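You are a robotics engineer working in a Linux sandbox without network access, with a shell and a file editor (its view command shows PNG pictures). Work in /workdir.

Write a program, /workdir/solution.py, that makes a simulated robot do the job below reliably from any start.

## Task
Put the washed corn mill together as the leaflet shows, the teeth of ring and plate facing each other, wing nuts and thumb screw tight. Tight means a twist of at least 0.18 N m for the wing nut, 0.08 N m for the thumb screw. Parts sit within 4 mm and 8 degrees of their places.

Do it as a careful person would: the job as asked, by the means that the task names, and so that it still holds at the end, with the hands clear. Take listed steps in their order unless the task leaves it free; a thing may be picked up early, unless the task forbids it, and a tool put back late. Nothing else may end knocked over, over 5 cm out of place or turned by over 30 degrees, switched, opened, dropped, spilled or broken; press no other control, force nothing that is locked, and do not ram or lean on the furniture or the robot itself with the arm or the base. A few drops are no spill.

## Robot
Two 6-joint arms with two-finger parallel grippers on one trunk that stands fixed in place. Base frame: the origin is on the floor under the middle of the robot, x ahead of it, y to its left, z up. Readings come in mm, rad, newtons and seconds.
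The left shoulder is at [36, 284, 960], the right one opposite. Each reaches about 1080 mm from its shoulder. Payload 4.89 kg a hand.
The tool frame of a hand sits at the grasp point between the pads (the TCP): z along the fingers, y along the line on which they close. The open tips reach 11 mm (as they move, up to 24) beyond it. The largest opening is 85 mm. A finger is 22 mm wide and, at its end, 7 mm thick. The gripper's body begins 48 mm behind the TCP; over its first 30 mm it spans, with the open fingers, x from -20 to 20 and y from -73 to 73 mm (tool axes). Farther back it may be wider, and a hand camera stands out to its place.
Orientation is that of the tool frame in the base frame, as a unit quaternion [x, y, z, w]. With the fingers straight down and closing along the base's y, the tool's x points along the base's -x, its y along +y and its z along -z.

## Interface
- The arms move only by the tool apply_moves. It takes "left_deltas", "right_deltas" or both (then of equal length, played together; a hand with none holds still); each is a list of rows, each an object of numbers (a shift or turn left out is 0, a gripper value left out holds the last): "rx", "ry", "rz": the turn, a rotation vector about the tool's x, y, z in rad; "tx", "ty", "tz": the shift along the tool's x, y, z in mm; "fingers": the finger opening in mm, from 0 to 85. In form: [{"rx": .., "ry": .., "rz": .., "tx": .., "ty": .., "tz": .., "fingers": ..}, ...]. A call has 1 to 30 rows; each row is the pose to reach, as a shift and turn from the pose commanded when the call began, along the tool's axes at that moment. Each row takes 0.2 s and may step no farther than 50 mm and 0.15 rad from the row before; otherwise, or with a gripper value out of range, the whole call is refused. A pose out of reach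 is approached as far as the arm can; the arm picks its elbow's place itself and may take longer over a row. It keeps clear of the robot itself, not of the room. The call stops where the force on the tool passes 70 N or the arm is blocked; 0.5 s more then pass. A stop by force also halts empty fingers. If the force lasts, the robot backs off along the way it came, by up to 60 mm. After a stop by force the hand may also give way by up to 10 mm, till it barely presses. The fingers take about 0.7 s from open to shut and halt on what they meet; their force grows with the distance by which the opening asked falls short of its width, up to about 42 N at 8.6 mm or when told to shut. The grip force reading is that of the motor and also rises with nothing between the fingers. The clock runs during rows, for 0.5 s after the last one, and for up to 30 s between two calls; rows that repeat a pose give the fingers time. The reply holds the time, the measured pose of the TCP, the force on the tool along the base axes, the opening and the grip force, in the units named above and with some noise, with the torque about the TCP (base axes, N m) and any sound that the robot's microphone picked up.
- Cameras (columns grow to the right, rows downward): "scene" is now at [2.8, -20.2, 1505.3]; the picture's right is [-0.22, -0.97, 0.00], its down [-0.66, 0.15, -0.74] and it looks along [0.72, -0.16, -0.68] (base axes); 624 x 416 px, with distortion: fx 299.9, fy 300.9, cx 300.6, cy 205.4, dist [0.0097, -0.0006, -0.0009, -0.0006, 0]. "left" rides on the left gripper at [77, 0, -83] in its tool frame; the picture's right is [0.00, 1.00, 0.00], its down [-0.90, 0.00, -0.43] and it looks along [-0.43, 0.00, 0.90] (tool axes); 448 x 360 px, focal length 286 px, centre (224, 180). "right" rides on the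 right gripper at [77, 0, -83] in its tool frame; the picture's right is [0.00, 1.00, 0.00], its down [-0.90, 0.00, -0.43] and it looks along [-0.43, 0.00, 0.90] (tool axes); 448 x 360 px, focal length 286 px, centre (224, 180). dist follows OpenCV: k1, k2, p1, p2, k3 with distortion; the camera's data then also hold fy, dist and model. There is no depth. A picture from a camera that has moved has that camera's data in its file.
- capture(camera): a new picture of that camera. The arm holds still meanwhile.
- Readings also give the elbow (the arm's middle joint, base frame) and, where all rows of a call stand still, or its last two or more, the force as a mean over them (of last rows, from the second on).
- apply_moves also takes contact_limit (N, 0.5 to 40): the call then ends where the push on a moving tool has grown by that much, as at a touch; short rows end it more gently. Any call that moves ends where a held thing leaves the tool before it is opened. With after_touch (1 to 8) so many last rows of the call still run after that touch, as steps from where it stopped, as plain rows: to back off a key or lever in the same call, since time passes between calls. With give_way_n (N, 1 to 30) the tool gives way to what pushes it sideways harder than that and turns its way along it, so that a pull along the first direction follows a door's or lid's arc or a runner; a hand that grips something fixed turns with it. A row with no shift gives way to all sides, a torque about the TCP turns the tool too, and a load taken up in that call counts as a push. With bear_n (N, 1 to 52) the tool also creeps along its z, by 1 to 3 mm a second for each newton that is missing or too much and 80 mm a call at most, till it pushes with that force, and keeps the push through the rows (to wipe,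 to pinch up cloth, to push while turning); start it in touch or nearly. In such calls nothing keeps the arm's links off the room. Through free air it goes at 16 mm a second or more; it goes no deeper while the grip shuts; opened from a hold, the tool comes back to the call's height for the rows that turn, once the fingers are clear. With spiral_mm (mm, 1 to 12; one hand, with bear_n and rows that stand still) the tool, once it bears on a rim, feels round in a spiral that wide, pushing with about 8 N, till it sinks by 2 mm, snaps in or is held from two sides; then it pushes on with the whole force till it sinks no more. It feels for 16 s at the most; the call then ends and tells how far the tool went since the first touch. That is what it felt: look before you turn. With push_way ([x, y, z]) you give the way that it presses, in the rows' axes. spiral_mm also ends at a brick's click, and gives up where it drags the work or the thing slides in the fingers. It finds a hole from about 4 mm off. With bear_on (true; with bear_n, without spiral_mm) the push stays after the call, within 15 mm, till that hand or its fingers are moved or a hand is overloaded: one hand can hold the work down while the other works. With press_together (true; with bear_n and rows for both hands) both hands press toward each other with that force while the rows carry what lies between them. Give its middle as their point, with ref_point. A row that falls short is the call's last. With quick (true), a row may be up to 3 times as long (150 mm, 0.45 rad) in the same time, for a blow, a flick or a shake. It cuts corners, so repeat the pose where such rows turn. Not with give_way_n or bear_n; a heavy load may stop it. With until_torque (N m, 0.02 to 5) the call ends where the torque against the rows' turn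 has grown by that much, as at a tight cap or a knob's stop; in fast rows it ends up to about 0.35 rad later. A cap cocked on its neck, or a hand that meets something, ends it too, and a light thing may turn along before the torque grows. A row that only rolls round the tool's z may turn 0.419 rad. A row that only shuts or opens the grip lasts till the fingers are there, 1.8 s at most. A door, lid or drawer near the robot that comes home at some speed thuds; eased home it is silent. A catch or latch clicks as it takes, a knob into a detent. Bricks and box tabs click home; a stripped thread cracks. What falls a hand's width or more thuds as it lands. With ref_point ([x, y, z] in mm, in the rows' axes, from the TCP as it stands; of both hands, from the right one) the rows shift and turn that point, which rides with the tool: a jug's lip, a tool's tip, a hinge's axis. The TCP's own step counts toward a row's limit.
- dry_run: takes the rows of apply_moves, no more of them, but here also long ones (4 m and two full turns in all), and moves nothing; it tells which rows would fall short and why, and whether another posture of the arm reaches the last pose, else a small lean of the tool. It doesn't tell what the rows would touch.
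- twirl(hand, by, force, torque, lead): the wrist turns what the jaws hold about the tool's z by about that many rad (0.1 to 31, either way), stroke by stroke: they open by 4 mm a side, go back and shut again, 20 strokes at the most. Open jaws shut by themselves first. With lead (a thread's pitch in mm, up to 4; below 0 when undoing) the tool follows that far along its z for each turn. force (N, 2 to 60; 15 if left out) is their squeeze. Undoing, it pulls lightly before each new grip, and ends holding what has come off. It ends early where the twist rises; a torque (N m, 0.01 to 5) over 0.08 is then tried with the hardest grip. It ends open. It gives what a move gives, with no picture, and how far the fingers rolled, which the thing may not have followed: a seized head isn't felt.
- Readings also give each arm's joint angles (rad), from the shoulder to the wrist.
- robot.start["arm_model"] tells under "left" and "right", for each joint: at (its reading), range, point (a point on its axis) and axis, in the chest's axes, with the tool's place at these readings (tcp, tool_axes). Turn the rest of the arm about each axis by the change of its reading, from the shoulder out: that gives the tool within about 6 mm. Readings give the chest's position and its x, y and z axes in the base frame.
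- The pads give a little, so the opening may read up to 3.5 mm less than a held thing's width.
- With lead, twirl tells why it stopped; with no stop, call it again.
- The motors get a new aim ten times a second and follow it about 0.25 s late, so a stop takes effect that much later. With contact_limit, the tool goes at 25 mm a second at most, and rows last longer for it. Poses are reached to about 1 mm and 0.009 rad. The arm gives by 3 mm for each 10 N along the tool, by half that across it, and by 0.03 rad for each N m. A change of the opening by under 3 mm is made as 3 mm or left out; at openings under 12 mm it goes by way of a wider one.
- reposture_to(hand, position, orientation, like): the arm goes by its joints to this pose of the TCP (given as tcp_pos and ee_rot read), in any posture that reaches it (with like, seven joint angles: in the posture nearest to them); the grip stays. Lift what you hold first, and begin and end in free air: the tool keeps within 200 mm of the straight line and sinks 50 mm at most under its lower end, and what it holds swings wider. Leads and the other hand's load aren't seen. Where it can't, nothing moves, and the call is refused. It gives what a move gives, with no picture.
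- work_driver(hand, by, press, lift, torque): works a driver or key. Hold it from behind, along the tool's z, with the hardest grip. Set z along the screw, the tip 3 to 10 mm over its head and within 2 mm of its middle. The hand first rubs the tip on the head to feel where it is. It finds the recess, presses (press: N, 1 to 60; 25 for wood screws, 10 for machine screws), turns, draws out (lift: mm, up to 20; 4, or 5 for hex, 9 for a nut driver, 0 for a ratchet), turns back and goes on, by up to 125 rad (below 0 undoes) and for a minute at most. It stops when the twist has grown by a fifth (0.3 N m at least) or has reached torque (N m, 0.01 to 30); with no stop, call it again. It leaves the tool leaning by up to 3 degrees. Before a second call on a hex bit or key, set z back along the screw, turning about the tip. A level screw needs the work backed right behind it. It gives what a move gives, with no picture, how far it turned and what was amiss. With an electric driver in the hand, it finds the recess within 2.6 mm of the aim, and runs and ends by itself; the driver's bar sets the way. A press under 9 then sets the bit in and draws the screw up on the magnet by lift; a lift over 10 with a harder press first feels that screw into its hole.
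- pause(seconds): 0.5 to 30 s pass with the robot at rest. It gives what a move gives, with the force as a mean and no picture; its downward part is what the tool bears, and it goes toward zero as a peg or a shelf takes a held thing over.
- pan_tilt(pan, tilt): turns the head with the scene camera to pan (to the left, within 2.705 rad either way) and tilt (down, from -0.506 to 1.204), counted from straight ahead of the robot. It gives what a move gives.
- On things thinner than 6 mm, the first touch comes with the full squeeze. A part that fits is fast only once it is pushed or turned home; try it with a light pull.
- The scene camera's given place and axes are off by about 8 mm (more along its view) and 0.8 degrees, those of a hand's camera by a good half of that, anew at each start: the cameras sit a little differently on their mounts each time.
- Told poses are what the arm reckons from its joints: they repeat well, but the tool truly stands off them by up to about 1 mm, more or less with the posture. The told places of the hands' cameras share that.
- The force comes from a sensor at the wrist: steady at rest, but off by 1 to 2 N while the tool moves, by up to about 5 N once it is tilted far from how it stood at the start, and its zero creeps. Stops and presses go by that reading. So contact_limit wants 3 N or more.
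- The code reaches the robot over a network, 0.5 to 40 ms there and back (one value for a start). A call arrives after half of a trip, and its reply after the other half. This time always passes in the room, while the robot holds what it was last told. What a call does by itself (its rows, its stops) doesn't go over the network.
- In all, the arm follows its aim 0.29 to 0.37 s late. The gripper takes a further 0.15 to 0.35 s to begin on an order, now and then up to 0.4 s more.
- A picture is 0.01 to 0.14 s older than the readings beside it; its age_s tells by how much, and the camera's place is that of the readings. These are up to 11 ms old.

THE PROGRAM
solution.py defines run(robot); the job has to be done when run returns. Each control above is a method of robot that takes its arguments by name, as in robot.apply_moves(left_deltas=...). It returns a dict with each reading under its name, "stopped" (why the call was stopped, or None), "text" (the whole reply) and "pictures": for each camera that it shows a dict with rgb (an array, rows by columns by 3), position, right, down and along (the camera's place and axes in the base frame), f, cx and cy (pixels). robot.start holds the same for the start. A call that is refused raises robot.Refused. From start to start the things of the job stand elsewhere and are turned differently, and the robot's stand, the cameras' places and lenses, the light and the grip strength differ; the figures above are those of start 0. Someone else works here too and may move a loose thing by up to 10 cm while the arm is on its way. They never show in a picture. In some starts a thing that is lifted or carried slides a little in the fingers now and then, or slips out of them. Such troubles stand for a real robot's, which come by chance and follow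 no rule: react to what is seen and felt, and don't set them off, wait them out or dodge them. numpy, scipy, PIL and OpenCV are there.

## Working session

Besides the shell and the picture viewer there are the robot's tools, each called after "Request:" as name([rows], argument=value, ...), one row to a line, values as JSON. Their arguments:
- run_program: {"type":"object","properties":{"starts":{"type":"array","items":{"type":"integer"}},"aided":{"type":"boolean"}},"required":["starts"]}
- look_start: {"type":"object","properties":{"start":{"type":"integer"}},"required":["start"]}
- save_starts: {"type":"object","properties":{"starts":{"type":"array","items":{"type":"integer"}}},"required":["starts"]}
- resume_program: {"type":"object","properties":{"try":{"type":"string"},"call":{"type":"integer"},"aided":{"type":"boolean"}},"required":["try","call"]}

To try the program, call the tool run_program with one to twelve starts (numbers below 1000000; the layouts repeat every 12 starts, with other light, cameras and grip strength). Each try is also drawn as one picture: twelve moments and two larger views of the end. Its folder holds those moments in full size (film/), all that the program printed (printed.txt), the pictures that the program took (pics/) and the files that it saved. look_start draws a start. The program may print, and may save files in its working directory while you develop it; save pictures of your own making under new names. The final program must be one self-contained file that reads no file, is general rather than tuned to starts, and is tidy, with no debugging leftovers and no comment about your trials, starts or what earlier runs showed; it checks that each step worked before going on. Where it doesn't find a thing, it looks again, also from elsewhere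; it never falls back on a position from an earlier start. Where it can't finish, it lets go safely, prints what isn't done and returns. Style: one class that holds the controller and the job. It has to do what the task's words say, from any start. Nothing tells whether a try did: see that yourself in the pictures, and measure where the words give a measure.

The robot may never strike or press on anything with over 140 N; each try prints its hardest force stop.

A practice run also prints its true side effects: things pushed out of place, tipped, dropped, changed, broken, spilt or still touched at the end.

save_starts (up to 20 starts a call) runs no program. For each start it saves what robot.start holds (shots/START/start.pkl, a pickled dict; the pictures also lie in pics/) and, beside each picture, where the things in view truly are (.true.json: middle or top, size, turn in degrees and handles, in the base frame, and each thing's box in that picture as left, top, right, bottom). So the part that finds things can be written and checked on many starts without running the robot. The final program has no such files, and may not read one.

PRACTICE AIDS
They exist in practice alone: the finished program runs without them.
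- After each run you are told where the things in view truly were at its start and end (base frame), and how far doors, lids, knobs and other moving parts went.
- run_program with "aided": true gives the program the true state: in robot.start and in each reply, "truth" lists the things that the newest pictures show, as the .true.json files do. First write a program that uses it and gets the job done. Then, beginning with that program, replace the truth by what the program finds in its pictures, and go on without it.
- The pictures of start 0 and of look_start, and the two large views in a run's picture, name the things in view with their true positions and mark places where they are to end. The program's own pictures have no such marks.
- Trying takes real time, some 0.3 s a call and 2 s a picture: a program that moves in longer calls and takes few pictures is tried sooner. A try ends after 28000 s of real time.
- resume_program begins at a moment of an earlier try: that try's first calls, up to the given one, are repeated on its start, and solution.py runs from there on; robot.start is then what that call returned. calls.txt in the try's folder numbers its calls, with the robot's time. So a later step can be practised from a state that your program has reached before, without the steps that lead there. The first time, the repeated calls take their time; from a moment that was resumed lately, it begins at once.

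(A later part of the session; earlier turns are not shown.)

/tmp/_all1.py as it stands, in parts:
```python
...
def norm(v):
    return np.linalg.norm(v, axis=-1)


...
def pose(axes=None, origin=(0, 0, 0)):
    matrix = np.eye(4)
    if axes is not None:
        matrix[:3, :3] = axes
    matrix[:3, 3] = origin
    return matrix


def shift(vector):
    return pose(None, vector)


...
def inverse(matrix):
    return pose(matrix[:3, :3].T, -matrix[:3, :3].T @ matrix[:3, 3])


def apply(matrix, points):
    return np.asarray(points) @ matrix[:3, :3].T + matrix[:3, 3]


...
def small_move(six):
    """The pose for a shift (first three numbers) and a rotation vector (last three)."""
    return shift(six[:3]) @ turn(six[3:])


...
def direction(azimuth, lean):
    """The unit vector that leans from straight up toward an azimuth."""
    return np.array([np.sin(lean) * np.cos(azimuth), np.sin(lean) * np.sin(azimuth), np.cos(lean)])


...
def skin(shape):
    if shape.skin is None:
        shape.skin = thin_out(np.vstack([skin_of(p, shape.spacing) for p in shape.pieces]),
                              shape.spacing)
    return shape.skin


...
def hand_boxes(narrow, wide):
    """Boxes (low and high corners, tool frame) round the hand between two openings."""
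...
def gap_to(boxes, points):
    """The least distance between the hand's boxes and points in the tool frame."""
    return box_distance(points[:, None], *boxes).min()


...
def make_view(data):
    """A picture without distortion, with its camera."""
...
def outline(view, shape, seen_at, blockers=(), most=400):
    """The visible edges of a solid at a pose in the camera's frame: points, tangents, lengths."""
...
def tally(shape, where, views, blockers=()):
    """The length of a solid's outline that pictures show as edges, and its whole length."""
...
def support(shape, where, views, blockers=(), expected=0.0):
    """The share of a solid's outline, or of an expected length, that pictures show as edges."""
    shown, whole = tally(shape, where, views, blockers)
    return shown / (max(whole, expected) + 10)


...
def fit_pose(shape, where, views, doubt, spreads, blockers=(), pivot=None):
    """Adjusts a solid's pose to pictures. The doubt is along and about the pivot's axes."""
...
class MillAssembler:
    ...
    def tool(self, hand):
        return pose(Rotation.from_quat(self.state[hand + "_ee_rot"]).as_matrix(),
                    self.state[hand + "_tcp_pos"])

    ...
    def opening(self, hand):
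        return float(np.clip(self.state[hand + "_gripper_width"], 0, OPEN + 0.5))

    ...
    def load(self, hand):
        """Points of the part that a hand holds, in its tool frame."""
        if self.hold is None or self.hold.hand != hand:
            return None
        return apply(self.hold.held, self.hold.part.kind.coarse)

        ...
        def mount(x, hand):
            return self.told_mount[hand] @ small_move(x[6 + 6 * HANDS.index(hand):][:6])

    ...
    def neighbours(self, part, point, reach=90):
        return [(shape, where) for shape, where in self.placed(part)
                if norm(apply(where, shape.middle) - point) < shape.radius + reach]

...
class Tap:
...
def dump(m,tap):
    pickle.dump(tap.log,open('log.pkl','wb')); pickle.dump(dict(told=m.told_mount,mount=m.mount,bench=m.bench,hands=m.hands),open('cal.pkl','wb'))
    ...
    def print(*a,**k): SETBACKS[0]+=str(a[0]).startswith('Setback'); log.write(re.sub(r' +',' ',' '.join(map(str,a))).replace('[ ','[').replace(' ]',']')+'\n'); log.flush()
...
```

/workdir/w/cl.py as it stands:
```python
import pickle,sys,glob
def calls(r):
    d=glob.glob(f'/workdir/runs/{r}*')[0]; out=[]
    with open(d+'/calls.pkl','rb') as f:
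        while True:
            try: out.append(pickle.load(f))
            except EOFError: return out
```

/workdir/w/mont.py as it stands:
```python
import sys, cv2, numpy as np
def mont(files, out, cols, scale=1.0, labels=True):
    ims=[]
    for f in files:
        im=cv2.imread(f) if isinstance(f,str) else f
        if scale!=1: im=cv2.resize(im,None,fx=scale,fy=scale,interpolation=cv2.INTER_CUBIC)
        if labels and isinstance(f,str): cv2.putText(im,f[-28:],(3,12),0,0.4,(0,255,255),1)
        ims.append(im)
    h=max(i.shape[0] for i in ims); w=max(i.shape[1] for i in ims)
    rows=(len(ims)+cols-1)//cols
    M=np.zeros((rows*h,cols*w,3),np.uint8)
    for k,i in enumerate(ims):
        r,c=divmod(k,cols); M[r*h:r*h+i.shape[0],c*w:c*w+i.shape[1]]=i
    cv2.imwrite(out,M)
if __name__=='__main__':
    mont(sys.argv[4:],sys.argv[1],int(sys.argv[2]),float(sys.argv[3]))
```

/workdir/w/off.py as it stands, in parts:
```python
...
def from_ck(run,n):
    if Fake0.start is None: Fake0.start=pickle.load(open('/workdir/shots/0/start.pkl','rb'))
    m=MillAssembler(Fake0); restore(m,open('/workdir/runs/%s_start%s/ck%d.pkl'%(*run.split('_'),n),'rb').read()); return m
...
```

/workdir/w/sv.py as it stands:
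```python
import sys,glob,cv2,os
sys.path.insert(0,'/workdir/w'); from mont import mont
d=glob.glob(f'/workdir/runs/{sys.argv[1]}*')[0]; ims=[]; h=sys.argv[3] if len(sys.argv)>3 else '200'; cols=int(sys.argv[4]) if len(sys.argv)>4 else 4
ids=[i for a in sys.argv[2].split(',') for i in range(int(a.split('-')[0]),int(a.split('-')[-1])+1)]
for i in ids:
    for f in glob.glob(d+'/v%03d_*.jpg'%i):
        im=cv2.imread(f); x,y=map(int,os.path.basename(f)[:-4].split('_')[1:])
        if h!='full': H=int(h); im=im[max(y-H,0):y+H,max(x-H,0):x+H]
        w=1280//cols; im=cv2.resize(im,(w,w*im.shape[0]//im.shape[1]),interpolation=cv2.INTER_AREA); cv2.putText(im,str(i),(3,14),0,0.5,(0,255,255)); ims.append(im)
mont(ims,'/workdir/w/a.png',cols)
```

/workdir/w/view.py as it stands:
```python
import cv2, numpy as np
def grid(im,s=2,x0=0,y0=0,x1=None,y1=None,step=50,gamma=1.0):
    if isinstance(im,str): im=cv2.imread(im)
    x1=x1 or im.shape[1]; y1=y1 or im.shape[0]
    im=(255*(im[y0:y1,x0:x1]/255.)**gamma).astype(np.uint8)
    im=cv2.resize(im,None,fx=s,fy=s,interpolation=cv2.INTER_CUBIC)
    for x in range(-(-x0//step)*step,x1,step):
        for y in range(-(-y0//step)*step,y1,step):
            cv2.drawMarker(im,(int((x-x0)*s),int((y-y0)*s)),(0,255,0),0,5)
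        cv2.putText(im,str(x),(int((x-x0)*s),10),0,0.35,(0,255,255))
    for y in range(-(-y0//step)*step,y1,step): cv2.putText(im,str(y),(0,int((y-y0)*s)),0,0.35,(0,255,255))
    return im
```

View /workdir/w/a.png

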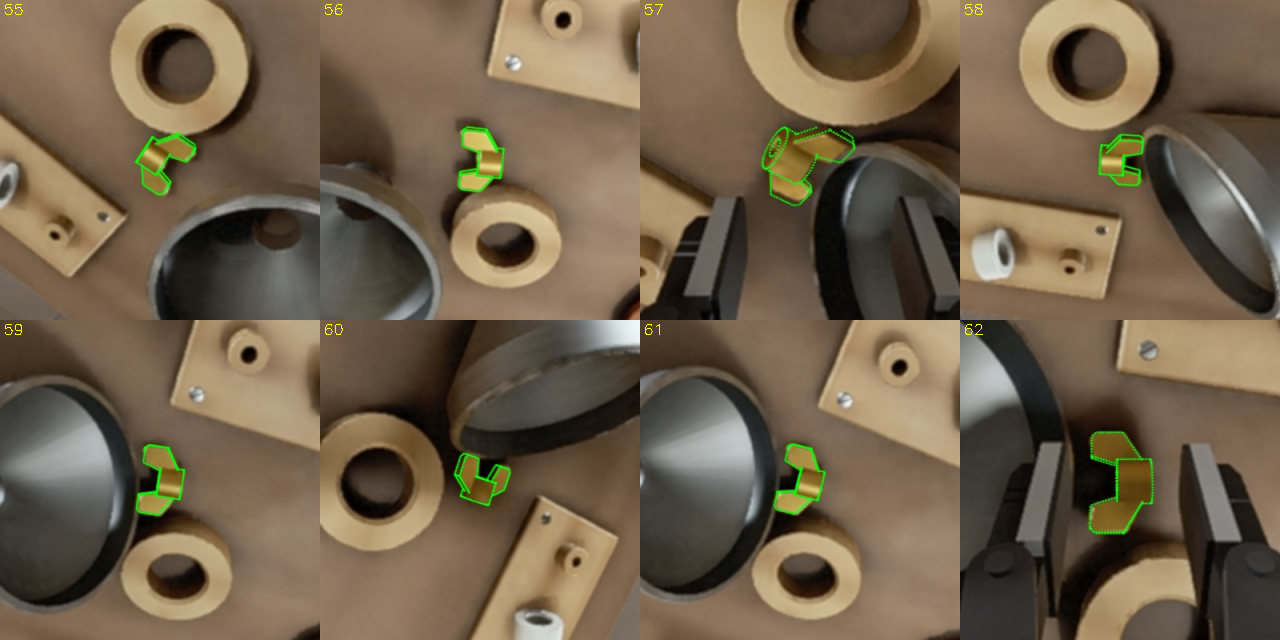

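```bash
cd /workdir; cat src/d_vision.py
```

```text
# ---------------------------------------------------------------------------------------- vision

LIKE_ENOUGH, PLAINLY_LIKE = 0.17, 0.33  # likenesses
SHOWN_ENOUGH, STILL_THERE = 0.25, 0.37  # shares of an outline


def make_view(data):
    """A picture without distortion, with its camera."""
    matrix = np.array([[data["f"], 0, data["cx"] - 0.5],
                       [0, data.get("fy", data["f"]), data["cy"] - 0.5], [0, 0, 1]])
    rgb = np.asarray(data["rgb"], np.float32)
    if data.get("dist") is not None:
        rgb = cv2.undistort(rgb, matrix, np.asarray(data["dist"], float))
    axes = Rotation.from_matrix(np.c_[data["right"], data["down"], data["along"]]).as_matrix()
    return SimpleNamespace(image=cv2.GaussianBlur(rgb, (0, 0), 0.6), matrix=matrix,
                           pose=pose(axes, data["position"]), hand=None, known=None)


def pixels_of(view, seen):
    """The pixels of points that are given in the camera's frame."""
    seen = seen @ view.matrix.T
    return seen[..., :2] / np.maximum(seen[..., 2:], 1.0)


def project(view, points):
    return pixels_of(view, (points - view.pose[:3, 3]) @ view.pose[:3, :3])


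def in_picture(view, pixels, border=3):
    size = np.array(view.image.shape[1::-1])
    return np.all((pixels > border) & (pixels < size - 1 - border), axis=-1)


def sample(image, pixels):
    """An image's values at an array (rows by columns by 2) of pixels."""
    return cv2.remap(image, pixels.astype(np.float32), None, cv2.INTER_LINEAR,
                     borderMode=cv2.BORDER_REPLICATE)


def behind_fingers(view, seen):
    """Which points, given in a hand camera's frame, its own fingers hide."""
    points, eye = apply(view.mount, seen), view.mount[:3, 3]
    hidden = np.zeros(len(seen), bool)
    for finger in finger_poses(view.opening):
        local = inverse(finger)
        hidden |= hidden_by(FINGER, apply(local, eye), apply(local, points))
    return hidden


def outline(view, shape, seen_at, blockers=(), most=400):
    """The visible edges of a solid at a pose in the camera's frame: points, tangents, lengths."""
    eye = inverse(seen_at)[:3, 3]
    facing = np.einsum("ijk,ik->ij", shape.normals, eye - shape.points) > 0
    index = np.nonzero((facing[:, 0] != facing[:, 1]) | (shape.sharp & facing[:, 0]) | shape.rim)[0]
    index = index[in_picture(view, pixels_of(view, apply(seen_at, shape.points[index])))]
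    stride = len(index) // (2 * most) + 1
    index = index[::stride]
    index = index[~hidden_by(shape, eye, shape.points[index])]
    seen = apply(seen_at, shape.points[index])
    hidden = behind_fingers(view, seen) if view.hand else seen[:, 2] < 0
    for blocker, where in blockers:
        local = inverse(where) @ view.pose
        hidden |= hidden_by(blocker, local[:3, 3], apply(local, seen))
    index, seen = index[~hidden], seen[~hidden]
    pixels = pixels_of(view, seen)
    along = pixels_of(view, seen + shape.tangents[index] @ seen_at[:3, :3].T) - pixels
    return SimpleNamespace(points=shape.points[index], pixels=pixels,
                           normals=unit(along)[:, ::-1] * (1, -1),
                           lengths=norm(along) * shape.lengths[index] * stride)


def edges_across(view, marks, reach):
    """For each outline point: the offsets of the picture's edges across it, and their strengths."""
    offsets = np.arange(-np.ceil(reach) - 2, np.ceil(reach) + 3)
    profile = sample(view.image, marks.pixels[:, None] + offsets[:, None] * marks.normals[:, None])
    change, colour = profile[:, 2:] - profile[:, :-2], profile[:, 2:] + profile[:, :-2] + 40
    brighter = np.einsum("ijk,ijk->ij", change, unit(colour))
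    slope = np.sqrt(np.maximum(9 * norm(change) ** 2 - 8 * brighter ** 2, 1e-6))
    before, peak, after = slope[:, :-2], slope[:, 1:-1], slope[:, 2:]
    is_peak = (peak >= before) & (peak > after)
    between = 0.5 * (before - after) / np.where(is_peak, before - 2 * peak + after, -np.inf)
    contrast = (2 * peak / norm(colour[:, 1:-1])) ** 2
    return offsets[2:-2] + between, is_peak * contrast / (contrast + 0.16 ** 2)


def edge_support(view, marks, spread=0.8):
    """For each outline point: how well the picture shows an edge there, from 0 to 1."""
    if not len(marks.points):
        return np.zeros(0)
    offsets, strengths = edges_across(view, marks, 2.5 * spread)
    return (strengths * np.exp(-0.5 * (offsets / spread) ** 2)).max(axis=1)


def note_known(view, items):
    """Notes in a view the outlines of solids that are known to be there."""
    marks = [outline(view, shape, inverse(view.pose) @ where, items[:n] + items[n + 1:], most=2000)
             for n, (shape, where) in enumerate(items)]
    pixels = np.vstack([m.pixels for m in marks])
    if len(pixels) >= 6:
        view.known = cKDTree(pixels), np.vstack([m.normals for m in marks])


def telling_lengths(view, marks):
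    """The lengths of outline points; zero where a known solid has an edge there anyway."""
    if view.known is None or not len(marks.points):
        return marks.lengths
    tree, normals = view.known
    distance, index = tree.query(marks.pixels, k=6)
    across = np.einsum("ijk,ik->ij", tree.data[index] - marks.pixels[:, None], marks.normals)
    parallel = np.abs(np.einsum("ijk,ik->ij", normals[index], marks.normals)) > 0.9
    return marks.lengths * ~np.any((distance < 4) & (np.abs(across) < 1.3) & parallel, axis=1)


def tally(shape, where, views, blockers=()):
    """The length of a solid's outline that pictures show as edges, and its whole length."""
    shown = whole = 0.0
    for view in views:
        marks = outline(view, shape, inverse(view.pose) @ where, blockers)
        lengths = telling_lengths(view, marks)
        shown, whole = shown + edge_support(view, marks) @ lengths, whole + lengths.sum()
    return shown, whole


def support(shape, where, views, blockers=(), expected=0.0):
    """The share of a solid's outline, or of an expected length, that pictures show as edges."""
    shown, whole = tally(shape, where, views, blockers)
    return shown / (max(whole, expected) + 10)


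def fit_edges(sightings, doubt, spreads, start=0.0):
    """Adjusts parameters until outlines lie on the pictures' edges.

    A sighting is a view, a solid, a function from the parameters to the solid's pose in the
    camera's frame, and the things that may hide it. The parameters are zero, give or take
    their doubt. The search narrows through the spreads (pixels).
    """
    doubt = np.asarray(doubt, float)
    scaled = start / doubt
    for spread in spreads:
        rows = []
        for view, shape, place, blockers in sightings:
            marks = outline(view, shape, place(scaled * doubt), blockers)
            if len(marks.points) < 5:
                continue
            nudged = [pixels_of(view, apply(place((scaled + nudge) * doubt), marks.points))
                      for nudge in 1e-3 * np.eye(len(doubt))]
            slopes = np.einsum("pij,ij->ip", nudged - marks.pixels, marks.normals) / 1e-3
            rows.append((slopes, marks.lengths, *edges_across(view, marks, 2.5 * spread + 1)))
        if not rows:
            break
        slopes, lengths, offsets, strengths = map(np.concatenate, zip(*rows))
        step = np.zeros(len(doubt))
        for _ in range(8):
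            misses = offsets - (slopes @ step)[:, None]
            odds = strengths ** 2 * np.exp(-0.5 * (misses / spread) ** 2)
            odds *= (lengths / (odds.sum(axis=1) + 0.1) / (8 * spread ** 2))[:, None]
            step = np.linalg.solve(slopes.T * odds.sum(axis=1) @ slopes + np.eye(len(doubt)),
                                   slopes.T @ (odds * offsets).sum(axis=1) - scaled)
        scaled += step
    return scaled * doubt


def grid_of(*ranges):
    return np.stack(np.meshgrid(*ranges, indexing="ij"), axis=-1)


def find_bench(view, cell=6.0):
    """Matches the pattern of the pale boards on the table. Gives its likeness and the bench."""
    floor = grid_of(np.arange(0, 1700, cell), np.arange(-1400, 1400, cell), [TABLE_TOP + 8])[:, :, 0]
    pixels = project(view, floor)
    red, green, blue = np.log(sample(view.image, pixels) + 8).transpose(2, 0, 1)
    pine = np.minimum(green - blue, 0.6) + green - red + 0.15 * green
    pine = np.clip(pine - cv2.GaussianBlur(pine, (0, 0), 40 / cell), -0.1, 0.1) / 0.1
    pine *= in_picture(view, pixels)
    steps = np.arange(-70, 71) * cell
    around, best = grid_of(steps, steps), (-1, None)
    low, high = np.transpose(FLOORS, (2, 0, 1))[:, :, :2]
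    for yaw in np.arange(-80, 81, 2) * DEG:
        local = around @ spin(2, yaw)[:2, :2]
        beyond = box_distance(local[:, :, None], low, high).min(axis=2)
        pattern = (np.abs(beyond) < 24) * -np.sign(beyond).astype(np.float32)
        likeness = cv2.matchTemplate(pine, pattern, cv2.TM_CCORR) / np.abs(pattern).sum()
        row, column = np.unravel_index(likeness.argmax(), likeness.shape)
        if likeness.max() > best[0]:
            best = likeness.max(), pose(spin(2, yaw), floor[row + 70, column + 70] - 8 * Z)
    return best


def find_leaflet(views, bench):
    """The pose of the mill's leaflet in the bench frame: where its frame is white against dark."""
    along, up = np.linspace(-195, 195, 14), np.linspace(15, 280, 8)
    rim = np.array([(0, y, z) for y in along for z in (0, 297)]
                   + [(0, y, z) for y in (-210, 210) for z in up])
    inward = 7 * (np.sign(np.clip(rim, (0, -200, 10), (0, 200, 290)) - rim))
    feet = grid_of(np.arange(80, 380, 6), np.arange(-420, -100, 6), [0]).reshape(-1, 1, 3)
    whites, best = [np.log(view.image.min(axis=2) + 8) for view in views], (-np.inf, None)
    for yaw in np.arange(-34, 35, 2) * DEG:
        leaning = turn(yaw * Z) @ turn(LEAFLET_LEAN * Y)
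        edges = [apply(bench, feet + apply(leaning, edge)) for edge in (rim + inward, rim - inward)]
        contrast = 0.0
        for view, white in zip(views, whites):
            inside, outside = (project(view, edge) for edge in edges)
            step = np.clip(sample(white, inside) - sample(white, outside), -0.3, 0.3)
            contrast = contrast + (step * in_picture(view, inside)).mean(axis=1)
        if contrast.max() > best[0]:
            best = contrast.max(), shift(feet[contrast.argmax(), 0]) @ leaning
    return best[1]


def cover(view, corner_sets, grow=0):
    """The mask of the pixels that convex bodies, given by their corners, take up."""
    mask = np.zeros(view.image.shape[:2], np.uint8)
    for corners in corner_sets:
        seen = apply(inverse(view.pose), corners)
        if seen[:, 2].max() > 20:
            pixels = np.clip(pixels_of(view, np.maximum(seen, (-np.inf, -np.inf, 20))), -9e3, 9e3)
            cv2.fillConvexPoly(mask, cv2.convexHull(pixels.round().astype(np.int32)), 1)
    return cv2.dilate(mask, np.ones((2 * grow + 1,) * 2, np.uint8)) > 0


def bodies(shape, where):
    return [apply(where, piece.corners) for piece in shape.pieces]


def read_paints(view, bench, room):
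    """Notes in a view where loose parts can show, and how much each pixel looks like a paint."""
    tiles = grid_of(np.arange(-276, 300, 100), np.arange(-532, 500, 100), [0]).reshape(-1, 1, 3)
    hiding = [apply(inverse(local), corners_of(low[None], high[None]))
              for local, low, high in list(zip(*room))[2:6]]
    fingers = [c for finger in finger_poses(view.opening) for c in bodies(FINGER, view.tool @ finger)]
    view.table = cover(view, apply(bench, tiles + BOX_CORNERS * (100, 100, 0)))
    view.table &= ~cover(view, [apply(bench, corners) for corners in hiding] + fingers, 2)
    view.free = view.table & ~cover(view, [apply(bench, piece.corners) for piece in MILL.pieces + STANDS.pieces
                                           if piece.middle[2] > 25 or piece.paint != "pine"], 2)
    red, green, blue = np.log(view.image + 6).transpose(2, 0, 1)
    ruddy, golden = red - green, green - blue
    wood = view.free & (red - blue > 0.15) & (green > 3.7) & (ruddy < 0.5)
    wood_ruddy, wood_golden, wood_light = (
        [np.median(channel[wood]) for channel in (ruddy, golden, green)] if wood.sum() > 2000
        else (0.25, 0.3, 4.7))
    yellow = golden - ruddy - min(wood_golden - wood_ruddy, 0.17)
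    grey = (0.55 * (wood_ruddy + wood_golden) - ruddy - golden) / 0.1
    glint = np.minimum((0.4 * wood_ruddy - ruddy) / 0.04, (yellow - 0.1) / 0.06)
    paints = {"steel": grey,
              "iron": np.maximum(grey, np.minimum((wood_light - 0.7 - green) / 0.2, grey + 2.5)),
              "nylon": np.minimum(grey, (green - wood_light + 0.1) / 0.2),
              "brass": np.maximum((yellow - 0.33) / 0.1, glint),
              "red": np.minimum((ruddy - wood_ruddy - 0.14) / 0.08, (-yellow - 0.05) / 0.06)}
    paints = {paint: np.minimum(value, (golden + 0.25) / 0.1) for paint, value in paints.items()}
    paints["blue"] = (-0.2 - golden) / 0.15
    view.paints = {paint: np.clip(0.5 + 0.5 * value, 0, 1).astype(np.float32)
                   for paint, value in paints.items()}


def mask_known(view, items):
    """Masks known solids in a view. In front of them only a vivid paint not their own still tells."""
    view.free &= ~cover(view, [body for item in items for body in bodies(*item)], 2)
    for paint in ("brass", "red", "blue"):
        own = [apply(where, piece.corners) for shape, where in items
               for piece in shape.pieces if piece.paint == paint]
        view.free |= view.table & (view.paints[paint] > 0.7) & ~cover(view, own, 3)


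def evidence(view, kind):
    """Per pixel: 1 where it has one of a part's paints, -1 where not, 0 where that can't be told."""
    painted = np.max([view.paints[paint] for paint in kind.paints], axis=0)
    return (2 * painted - 1) * view.free


def likely_spots(kind, views, places, count, possible=True):
    """Where, in a grid of places, most of a part's main paint shows."""
    total, weights, rows = 0.0, 0.2, places.reshape(len(places), -1, 3)
    for view in views:
        pixels = project(view, rows)
        weight = sample(view.free.astype(np.float32), pixels) * in_picture(view, pixels)
        weight *= unit(view.pose[:3, 3] - rows)[..., 2] ** 4
        total, weights = total + weight * sample(view.paints[kind.paint], pixels), weights + weight
    blur = kind.shape.radius / 3 / norm(places[1, 0, 0] - places[0, 0, 0])
    heat, spots = gaussian_filter((total / weights).reshape(places.shape[:3]), blur) * possible, []
    while len(spots) < count and heat.max() > 0.06:
        spots.append(places[np.unravel_index(heat.argmax(), heat.shape)])
        heat[norm(places - spots[-1]) < min(1.3 * kind.shape.radius, 55)] = 0
    return spots


def best_views(views, spot, radius, count=3):
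    """Near, steep and unhindered views of a spot that differ in their direction."""
    around = spot + grid_of(*[np.linspace(-0.7, 0.7, 5) * radius] * 2, [0])[:, :, 0]
    if not views:
        return []
    sights, worth = unit([view.pose[:3, 3] - spot for view in views]), []
    for view, sight in zip(views, sights):
        pixels = project(view, around)
        shown = np.mean(sample(view.free.astype(np.float32), pixels) * in_picture(view, pixels))
        worth.append(shown ** 2 * sight[2] / norm(view.pose[:3, 3] - spot) ** 2 * (shown > 0.35))
    worth, chosen = np.array(worth), []
    while len(chosen) < count and worth.max() > 0:
        chosen.append(views[worth.argmax()])
        worth *= np.minimum(norm(sights - sights[worth.argmax()]), 0.5)
    return chosen


def floor_under(bench, points):
    """The height of the table or board under each point."""
    low, high = np.transpose(FLOORS, (2, 0, 1))
    over = box_distance(apply(inverse(bench), points)[..., None, :2], low[:, :2], high[:, :2]) < 0
    return bench[2, 3] + (over * high[:, 2]).max(axis=-1)


def set_on_floor(kind, where, bench):
    points = apply(where, kind.points)
    return shift((floor_under(bench, points) - points[:, 2]).max() * Z) @ where


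def resting(kind, up, yaw, spot, bench):
    """A part's pose as it lies at a spot with one of its directions pointing up."""
    where = shift(spot) @ turn(yaw * Z) @ turn(swing(up, Z)) @ shift(-kind.shape.middle)
    return set_on_floor(kind, where, bench)


def difference(kind, a, b):
    """How far a part's rim moves from one pose to another, turns that don't show left aside."""
    middle = kind.shape.middle
    axes = slice(2, 3) if kind.round else slice(0, 3)
    turned = min(norm(((a @ twin)[:3, axes] - b[:3, axes]).T).max() for twin in kind.twins)
    return norm(apply(a, middle) - apply(b, middle)) + turned * kind.shape.radius


def distinct(kind, poses, count):
    """The first so many poses that differ from those before them."""
    chosen = []
    for where in poses:
        if len(chosen) == count:
            break
        if all(difference(kind, where, known) > 0.33 * kind.shape.radius for known in chosen):
            chosen.append(where)
    return chosen


def patch_of(view, kind, places, cell):
    """For a grid of places: how much it speaks for a pose that the part's silhouette covers them."""
    pixels = project(view, places)
    soft = cv2.GaussianBlur(evidence(view, kind) + np.float32(0.35) * view.free, (0, 0), 0.4 * cell)
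    return (sample(soft, pixels) + 0.05) * in_picture(view, pixels)


def guesses(kind, spot, views, bench, count):
    """Resting poses near a spot whose silhouettes best cover the part's paints."""
    cell, half = kind.cell, int(1.3 * kind.shape.radius / kind.cell)
    steps = np.arange(-half - half // 2, half + half // 2 + 1) * cell
    floor = spot + grid_of(steps, steps, [0])[:, :, 0]
    patches, found = [patch_of(view, kind, floor, cell) for view in views], []
    for up in kind.rests:
        yaws = 1 if kind.round and abs(up[2]) > 0.99 else 60 if kind.shape.radius > 65 else 24
        for yaw in np.arange(yaws) * 2 * np.pi / yaws:
            where, covered = resting(kind, up, yaw, spot, bench), 0.0
            for view, patch in zip(views, patches):
                eye = view.pose[:3, 3]
                rays = apply(where, kind.points) - eye
                cells = (eye - spot + rays * (spot[2] - eye[2]) / rays[:, 2:])[:, :2] / cell
                silhouette = np.zeros((2 * half + 1,) * 2, np.float32)
                silhouette[tuple(np.clip(cells + half + 0.5, 0, 2 * half).astype(int).T)] = 1
                covered = covered + cv2.matchTemplate(patch, silhouette, cv2.TM_CCORR)
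            row, column = np.unravel_index(covered.argmax(), covered.shape)
            found.append((covered.max(), up, yaw, floor[row + half, column + half]))
    return distinct(kind, (resting(kind, *lie, bench) for covered, *lie in
                           sorted(found, key=by_score, reverse=True) if covered > 0), count)


def tumbled_guesses(kind, spot, views, bench, count):
    """Like the guesses, but in any tilt. Random poses are shaken ever more gently, and the better
    ones are kept."""
    random, radius, height = np.random.default_rng(0), kind.shape.radius, spot[2] - bench[2, 3]
    cell = kind.cell * np.sqrt(len(kind.coarse) / 110)
    points = np.float32(thin_out(kind.points - kind.shape.middle, 0.8 * cell).T)
    half = int(2 * radius / cell)
    square = grid_of(*[np.arange(-half, half + 1) * cell] * 2, [0])[:, :, 0]
    screens = [frame(spot - view.pose[:3, 3], view.pose[:3, 1], spot) for view in views]
    patches = [patch_of(view, kind, apply(screen, square), cell) for view, screen in zip(views, screens)]

    def covered(axes, offsets):
        cloud = np.float32(axes) @ points + np.float32(offsets)[..., None]
        lowest = height + cloud[:, 2].min(axis=1)
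        total = -3 * (np.abs(lowest - np.clip(lowest, -1, BOARD_TOP if height < PERCHED else np.inf))
                      + np.maximum(norm(offsets) - radius, 0))
        for view, screen, patch in zip(views, screens, patches):
            local = np.float32(screen[:3, :3].T) @ cloud
            cells = local[:, :2] / (cell + local[:, 2:] * cell / norm(spot - view.pose[:3, 3]))
            cells = np.clip(cells + half + 0.5, 0, 2 * half).astype(int)
            silhouettes = np.zeros((len(cloud), *patch.shape), np.float32)
            silhouettes[np.arange(len(cloud))[:, None], cells[:, 0], cells[:, 1]] = 1
            total += np.tensordot(silhouettes, np.float32(patch))
        return total

    axes = Rotation.from_quat(random.normal(size=(300, 4))).as_matrix()
    offsets, scores = np.zeros((300, 3)), np.full(300, -np.inf)
    for shake in np.geomspace(0.3, 0.03, 60):
        trial = (Rotation.from_rotvec(random.normal(size=offsets.shape) * shake).as_matrix() @ axes,
                 offsets + random.normal(size=offsets.shape) * shake * radius * 0.6)
        tried = covered(*trial)
        better = tried > scores
        axes[better], offsets[better], scores[better] = trial[0][better], trial[1][better], tried[better]
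        kept = np.argsort(-scores)[:max(int(0.93 * len(scores)), 30)]
        axes, offsets, scores = axes[kept], offsets[kept], scores[kept]
    return distinct(kind, (pose(turned, spot + offset) @ shift(-kind.shape.middle)
                           for turned, offset in zip(axes, offsets)), count)


def fit_pose(shape, where, views, doubt, spreads, blockers=(), pivot=None):
    """Adjusts a solid's pose to pictures. The doubt is along and about the pivot's axes."""
    pivot = shift(apply(where, shape.middle)) if pivot is None else pivot
    rest = inverse(pivot) @ where

    def place(x, view):
        return inverse(view.pose) @ pivot @ small_move(x) @ rest

    sightings = [(view, shape, partial(place, view=view), blockers) for view in views]
    return pivot @ small_move(fit_edges(sightings, doubt, spreads)) @ rest


def stripes(kind, where, view):
    """How plainly the face of ring or plate that is turned to a camera shows teeth, 0 to 1."""
    front = apply(inverse(where), view.pose[:3, 3])[2] > 0
    angles = np.arange(192) * 2 * np.pi / 192
    circle = np.c_[24.5 * np.cos(angles), 24.5 * np.sin(angles), np.full(192, 6.6 * front)]
    light = np.log(sample(view.image, project(view, apply(where, circle))[None])[0, :, 1] + 20)
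    waves = np.abs((np.diff(light, append=light[0]) * np.exp(24j * angles)).reshape(6, -1).mean(axis=1))
    return float(np.clip(np.median(waves) / 0.03 - 0.3, 0, 1))


def ends_shown(shape, where, views, blockers):
    """How well pictures show the two ends of a shaft, 0 to 1."""
    shown, whole = 3.0, 6.0
    for view in views:
        marks = outline(view, shape, inverse(view.pose) @ where, blockers)
        lengths = marks.lengths * (np.abs(marks.points[:, 2]) > 0.9 * shape.radius)
        shown, whole = shown + edge_support(view, marks, 1.2) @ lengths, whole + lengths.sum()
    return shown / whole


def likeness(kind, where, views, blockers=()):
    """How well a part at a pose explains pictures, by edges, paint, teeth and the ends of a shaft."""
    middle = apply(where, kind.shape.middle)
    shared, total, teeth = 0.0, 1.0, []
    for view in views:
        scale = view.matrix[0, 0] / norm(view.pose[:3, 3] - middle)
        own = np.zeros(view.free.shape, np.uint8)
        pixels = project(view, apply(where, skin(kind.shape)))
        own[tuple(pixels[in_picture(view, pixels)].round().astype(int).T[::-1])] = 1
        own = cv2.morphologyEx(own, cv2.MORPH_CLOSE, np.ones((5, 5), np.uint8))
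        around = cv2.dilate(own, np.ones((2 * int(10 * scale) + 1,) * 2, np.uint8)) * view.free > 0
        painted, masked, own = (evidence(view, kind)[around] + 1) / 2, own[~around].sum(), own[around] > 0
        shared, total = shared + 2 * painted[own].sum(), total + own.sum() + painted.sum() + 0.4 * masked
        facing = unit(view.pose[:3, 3] - middle) @ where[:3, 2] * kind.teeth
        if abs(facing) > 0.4:
            teeth.append(abs(stripes(kind, where, view) - (facing < 0)))
    return (support(kind.shape, where, views, blockers) * shared / total
            * (0.5 + 0.5 * np.mean(teeth) if teeth else 1)
            * (0.6 + 0.7 * ends_shown(kind.shape, where, views, blockers) if kind.name == "auger" else 1))


def spreads_for(shape):
    return (3, 2, 1.2, 0.8) if shape.radius < 25 else (5, 3, 2, 1.2, 0.8)


def recognise(kind, spot, views, bench, blockers, count=4, hunches=()):
    """The likeness and the pose of a part that is supposed to lie at a spot."""
    views, best = best_views(views, spot, kind.shape.radius), (0.0, None)
    for where in list(hunches) + guesses(kind, spot, views, bench, count) if views else ():
        lean = min(0.15, 4 / kind.shape.radius)
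        where = fit_pose(kind.shape, where, views, (4, 4, 2, lean, lean, 0.2), spreads_for(kind.shape), blockers)
        best = max(best, (likeness(kind, where, views, blockers), where), key=by_score)
    return best


def settle(kind, starts, views, blockers, rate, shakes, flips=()):
    """The best rated pose that fits lead to: from some starts, then from the best one turned end
    for end about some of its axes, and shaken."""
    random, shape = np.random.default_rng(0), kind.shape
    doubt = [0.06 * shape.radius + 2] * 3 + [0.15] * 3

    def fitted(start):
        where = fit_pose(shape, start, views, doubt, spreads_for(shape), blockers)
        return rate(where), where

    best = max(map(fitted, starts), key=by_score)
    heart = np.mean([piece.middle for piece in shape.pieces], axis=0)
    best = max([best] + [fitted(best[1] @ turn(np.pi * axis, heart)) for axis in flips], key=by_score)
    for _ in range(shakes):
        middle = shift(apply(best[1], shape.middle))
        shaken = middle @ small_move(random.normal(size=6) * doubt * random.uniform(0.3, 1.2))
        best = max(best, fitted(shaken @ inverse(middle) @ best[1]), key=by_score)
    return best


def recognise_tumbled(kind, spot, views, bench, blockers, hunches=()):
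    """The likeness and the pose of a part that may lean or hang anyhow at a spot."""
    views = best_views(views, spot, kind.shape.radius)
    if not views:
        return 0.0, None
    rate = partial(likeness, kind, views=views, blockers=blockers)
    best = settle(kind, [*hunches, *tumbled_guesses(kind, spot, views, bench, 6)], views, blockers, rate, 10, (X, Y, Z))
    if kind.name == "auger":
        slid = [best[1] @ shift(along * Z) @ turn(flip * X) for along in range(-24, 25, 6) for flip in (0, np.pi)]
        best = settle(kind, slid, views, blockers, rate, 4)
    return best
```

```bash
cd /workdir; grep -h "hopper" runs/033_start104/log.txt | cut -c1-150; for s in 100 101 102 103; do grep -h "found hopper" runs/033_start$s/log.txt | cut -c1-150; done; grep -c "no longer" runs/0{29,30,31,32,33}*/log.txt | grep -v ":0"; python w/sv.py 033_start104 55-57 half 3
```

```text
found hopper [0.57] at [-163.7 -426.1 38.] up [-0. 0. 1.]
##### hopper
examined hopper 2 0.59 at [-152.4 -431.1 29.7] up [0.88 0.04 0.47]
found hopper [0.66] at [62.5 -168. 37.5] up [-0. 0. 1.]
found hopper [0.57] at [-111.2 -395.8 38.7] up [-0. -0. 1.]
found hopper [0.58] at [-126.9 -363.4 38.2] up [-0. 0. 1.]
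found hopper [0.63] at [-93.4 -460.7 38.9] up [0. 0. 1.]
runs/030_start73/log.txt:3
runs/030_start79/log.txt:2
runs/030_start82/log.txt:1
runs/032_start89/log.txt:1
runs/032_start90/log.txt:1Traceback (most recent call last):
  File "/workdir/w/sv.py", line 8, in <module>
    if h!='full': H=int(h); im=im[max(y-H,0):y+H,max(x-H,0):x+H]
                    ~~~^^^
ValueError: invalid literal for int() with base 10: 'half'
```

View /workdir/w/a.png

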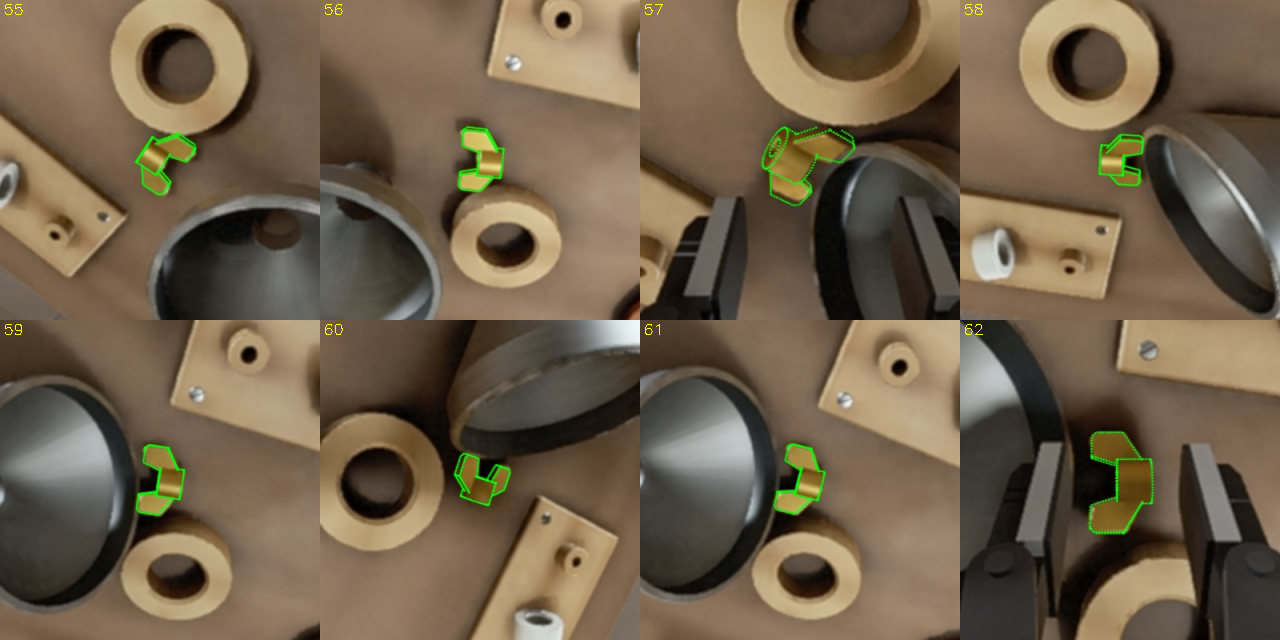

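```bash
cd /workdir; export OMP_NUM_THREADS=1; sed -n 124,140p w/off.py; cat > /tmp/d4.py <<'E'
exec(open('/workdir/w/off.py').read())
from cl import calls
m=from_ck('033_104',261); C={c['n']:c for c in calls('033_start104')}; ims=[]
hp=m.parts[10]
for n,k in((265,55),(267,56),(271,57)):
    c=C[n]; im=cv2.imread(glob.glob(f'/workdir/runs/033_start104/v{k:03d}_*')[0]); v=make_view(dict(c['data'],rgb=cv2.resize(im,None,fx=.5,fy=.5)[...,::-1]))
    v.pose=v.pose@inverse(m.told_mount['right'])@m.mount['right']
    for p in outline(v,hp.kind.shape,inverse(v.pose)@hp.pose).pixels: cv2.circle(im,tuple((p*2).astype(int)),2,(255,0,255),-1)
    ims.append(cv2.resize(im,None,fx=.5,fy=.5,interpolation=cv2.INTER_AREA))
cv2.imwrite('/workdir/w/a.png',np.hstack(ims))
pts=apply(hp.pose,skin(hp.kind.shape)); prev=None
for n in range(262,271):
    c=C[n]
    if c['name']=='capture': continue
    if prev is not None and 'right_deltas' in c['kw']:
        o=m.opening('right'); print(n,[int(gap_to(hand_boxes(o,o),apply(inverse(prev@small_move(r.astype(float))),pts))) for r in c['kw']['right_deltas']])
    m.state=dict(c['state']); prev=m.tool('right')
E
python /tmp/d4.py
```

```text
    start=None; truth=None
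def from_ck(run,n):
    if Fake0.start is None: Fake0.start=pickle.load(open('/workdir/shots/0/start.pkl','rb'))
    m=MillAssembler(Fake0); restore(m,open('/workdir/runs/%s_start%s/ck%d.pkl'%(*run.split('_'),n),'rb').read()); return m
_RUNS={}
def views_of(run,a,b):
    d='/workdir/runs/%s_start%s'%tuple(run.split('_'))
    if d not in _RUNS:
        log=pickle.load(open(d+'/log.pkl','rb')); F=[f for f in sorted(glob.glob(d+'/pics/*.png'),key=lambda f:int(os.path.basename(f).split('_')[0])) if '/000_' not in f]
        _RUNS[d]=log,F[len(F)-len(log):],pickle.load(open(d+'/cal.pkl','rb'))
    log,F,cal=_RUNS[d]; V=[]
    for e,f in zip(log,F):
        if a<e['n']<=b and e['cam']!='scene':
            bgr=cv2.imread(f); v=make_view(dict(e['data'],rgb=bgr[...,::-1])); v.bgr=bgr; v.tag=e['tag']; v.e=e; v.n=e['n']
            v.hand=e['cam']; v.opening=e['state'][v.hand+'_gripper_width']; v.tool=v.pose@inverse(cal['told'][v.hand]); v.mount=cal['mount'][v.hand]; v.pose=v.tool@v.mount; V.append(v)
    return V
def drops_of(pat):
264 [348, 336, 325, 313, 301, 288, 274, 261, 248, 235, 222, 209, 197, 184, 171, 153, 129, 100, 74, 57, 57]
266 [58, 62, 65, 63, 60, 57, 54, 52, 50, 49, 48, 48, 48, 48, 48, 48, 49, 50, 51, 53, 55, 55]
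268 [56]
269 [43, 42, 41, 41, 41, 40, 40, 39, 39, 39, 40, 41, 42, 44, 45, 47, 46, 44, 43, 42, 42]
270 [41, 30, 22, 21, 22, 18]
```

View /workdir/w/a.png

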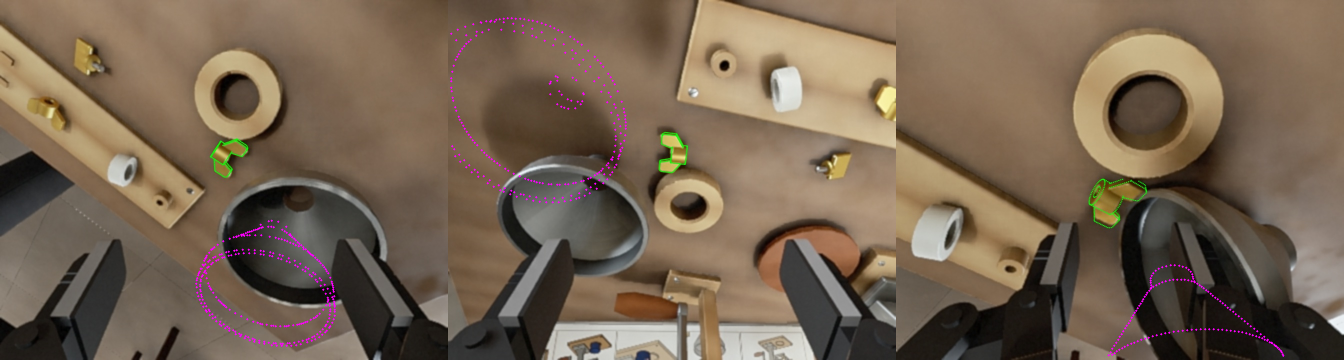

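```bash
cd /workdir; cat > w/moved.py <<'E'
import re,glob,sys,numpy as np
for f in sorted(sum((glob.glob(f'/workdir/runs/{p}*/log.txt') for p in sys.argv[1].split(',')),[])):
    known={}; out=[]
    for l in open(f):
        m=re.match(r'(found|examined) ([a-z ]+?) [\[\d].* at \[([^\]]*)\]',l)
        if l.startswith('#####'): cur=l[6:].strip()
        if 'lifted' in l or 'slipped' in l or 'closed' in l: 
            if last in known and known[last] and lastat is not None: known[last]=[k for k in known[last] if np.linalg.norm(k-lastat)>1e-6]
        if not m: continue
        at=np.array(m[3].split(),float); k=m[2]
        if m[1]=='found' and 'cur' not in dir(): known.setdefault(k,[]).append(at)
        elif m[1]=='examined':
            last,lastat=k,None
            if known.get(k):
                i=int(np.argmin([np.linalg.norm(at-x) for x in known[k]])); d=np.linalg.norm(at-known[k][i])
                if 6<d<130: out.append('%s %.0f'%(k,d))
                if d<130: known[k][i]=lastat=at
    if 'cur' in dir(): del cur
    print(f.split('/')[3],out)
E
python w/moved.py 026,029,03
```

```text
026_start36 ['auger 8', 'yoke 49', 'yoke 32']
026_start37 []
026_start38 []
026_start39 ['auger 6']
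026_start40 ['auger 7']
026_start41 []
026_start42 ['auger 7']
026_start43 ['auger 7']
026_start44 []
026_start45 []
026_start46 []
026_start47 ['cup 27']
029_start62 []
029_start63 []
029_start64 ['auger 6']
029_start65 ['auger 11']
029_start68 ['wing nut 117']
030_start72 ['plate 7']
030_start73 []
030_start79 []
030_start81 []
030_start82 ['cup 22']
031_start84 []
031_start85 []
031_start86 []
031_start87 ['auger 38']
031_start88 ['auger 12']
032_start89 ['thumb screw 31', 'thumb screw 21', 'lid 7']
032_start90 ['yoke 41']
032_start91 []
032_start92 []
032_start99 ['plate 39', 'plate 23', 'wing nut 22', 'wing nut 26', 'wing nut 26', 'wing nut 31', 'wing nut 31', 'wing nut 26', 'wing nut 26']
033_start100 []
033_start101 []
033_start102 []
033_start103 []
033_start104 ['auger 93', 'wing nut 123', 'hopper 15']
```

```bash
cd /workdir; export OMP_NUM_THREADS=1; cat >> w/off.py <<'E'
def jpg_views(run):
    """(checkpoint, machine, the first two views of each step that begins with an examination), from the v*.jpg"""
    import re; from cl import calls
    d='/workdir/runs/%s_start%s'%tuple(run.split('_')); L=open(d+'/log.txt').read(); caps=[c for c in calls(run.replace('_','_start')) if c['name']=='capture']
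    for ck,pic,name in re.findall(r'== checkpoint (\d+) .* pic (\d+) .*\n tumbled.*\nexamined ([a-z ]+) 2 ',L):
        m=from_ck(run,int(ck)); V=[]
        for k,c in enumerate([c for c in caps if c['n']>int(ck)][:2]):
            im=cv2.resize(cv2.imread(glob.glob(d+'/v%03d_*'%(int(pic)+1+k))[0]),None,fx=.5,fy=.5,interpolation=cv2.INTER_AREA)
            v=make_view(dict(c['data'],rgb=im)); v.image=np.float32(255*(im[...,::-1]/255.)**(1/0.7)); v.bgr=im
            v.hand=c['cam']; v.opening=c['state'][v.hand+'_gripper_width']; v.tool=v.pose@inverse(m.told_mount[v.hand]); v.mount=m.mount[v.hand]; v.pose=v.tool@v.mount; V.append(v)
        yield int(ck),name,m,V
E
cat > /tmp/d5.py <<'E'
exec(open('/workdir/w/off.py').read())
rnd=np.random.default_rng(0); R=[]
for run in sys.argv[1].split(','):
  for ck,name,m,V in jpg_views(run):
    for p in m.parts:
        if p.fitted or p.pose is None or p.kind.name==name: continue
        sh=p.kind.shape
        for fake in (0,1):
            W=p.pose if not fake else shift(rnd.uniform(15,100)*direction(rnd.uniform(0,7),np.pi/2))@p.pose
            bl=m.neighbours(p,apply(W,sh.middle),150)
            s0,w=tally(sh,W,V,bl)
            if w<30: continue
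            F=fit_pose(sh,W,V,(2,2,1,0.01,0.01,0.03),(3,2,1.2,0.8),bl); s1=support(sh,F,V,bl)
            R.append((run,ck,p.kind.name,fake,w,s0/(w+10),s1))
pickle.dump(R,open('/tmp/R%s.pkl'%sys.argv[2],'wb'))
E
python /tmp/d5.py 033_100,033_101,031_84,031_85 a & python /tmp/d5.py 033_103,033_104,031_86,031_88 b; wait; cat > /tmp/d6.py <<'E'
import pickle,numpy as np
np.set_printoptions(precision=2,suppress=True,linewidth=160)
R=pickle.load(open('/tmp/Ra.pkl','rb'))+pickle.load(open('/tmp/Rb.pkl','rb'))
for k in sorted({r[2] for r in R}):
  for lo,hi in((30,120),(120,1e9)):
    a=[np.array([max(r[5:7]) for r in R if r[2]==k and r[3]==f and lo<=r[4]<hi]) for f in(0,1)]
    if len(a[0]) and len(a[1]): print('%-12s %3d n%3d'%(k,lo,len(a[0])),'true',np.percentile(a[0],(0,5,20,50)),'fake',np.percentile(a[1],(50,80,95,100)))
E
python /tmp/d6.py
```

```text
collar        30 n  8 true [0.46 0.48 0.55 0.6 ] fake [0.14 0.18 0.24 0.26]
collar       120 n 13 true [0.47 0.52 0.57 0.6 ] fake [0.11 0.19 0.24 0.26]
crank         30 n 10 true [0.1  0.3  0.58 0.62] fake [0.16 0.32 0.5  0.62]
crank        120 n 23 true [0.42 0.47 0.55 0.65] fake [0.15 0.25 0.32 0.35]
cup           30 n  8 true [0.52 0.55 0.61 0.7 ] fake [0.12 0.26 0.32 0.32]
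cup          120 n 75 true [0.45 0.49 0.54 0.61] fake [0.1  0.17 0.22 0.7 ]
hopper        30 n 11 true [0.13 0.17 0.33 0.51] fake [0.13 0.22 0.3  0.34]
hopper       120 n 37 true [0.05 0.05 0.56 0.64] fake [0.15 0.27 0.31 0.36]
lid           30 n 10 true [0.28 0.33 0.39 0.46] fake [0.1  0.18 0.26 0.29]
lid          120 n 56 true [0.35 0.41 0.49 0.55] fake [0.09 0.14 0.21 0.56]
plate        120 n  8 true [0.56 0.57 0.58 0.63] fake [0.08 0.17 0.49 0.68]
ring          30 n  2 true [0.47 0.48 0.5  0.54] fake [0.09 0.09 0.09 0.09]
ring         120 n  5 true [0.56 0.58 0.62 0.65] fake [0.14 0.15 0.18 0.19]
spacer        30 n 19 true [0.26 0.29 0.39 0.54] fake [0.08 0.2  0.3  0.39]
spacer       120 n 17 true [0.08 0.38 0.52 0.58] fake [0.11 0.14 0.18 0.21]
thumb screw   30 n 14 true [0.36 0.42 0.47 0.5 ] fake [0.09 0.2  0.25 0.35]
thumb screw  120 n 23 true [0.38 0.39 0.44 0.48] fake [0.06 0.17 0.29 0.32]
wing nut      30 n 15 true [0.31 0.35 0.43 0.53] fake [0.09 0.19 0.29 0.38]
wing nut     120 n 32 true [0.44 0.46 0.52 0.56] fake [0.09 0.16 0.21 0.25]
yoke          30 n  4 true [0.63 0.64 0.66 0.68] fake [0.14 0.22 0.41 0.48]
yoke         120 n 27 true [0.54 0.55 0.62 0.72] fake [0.15 0.29 0.41 0.48]
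```

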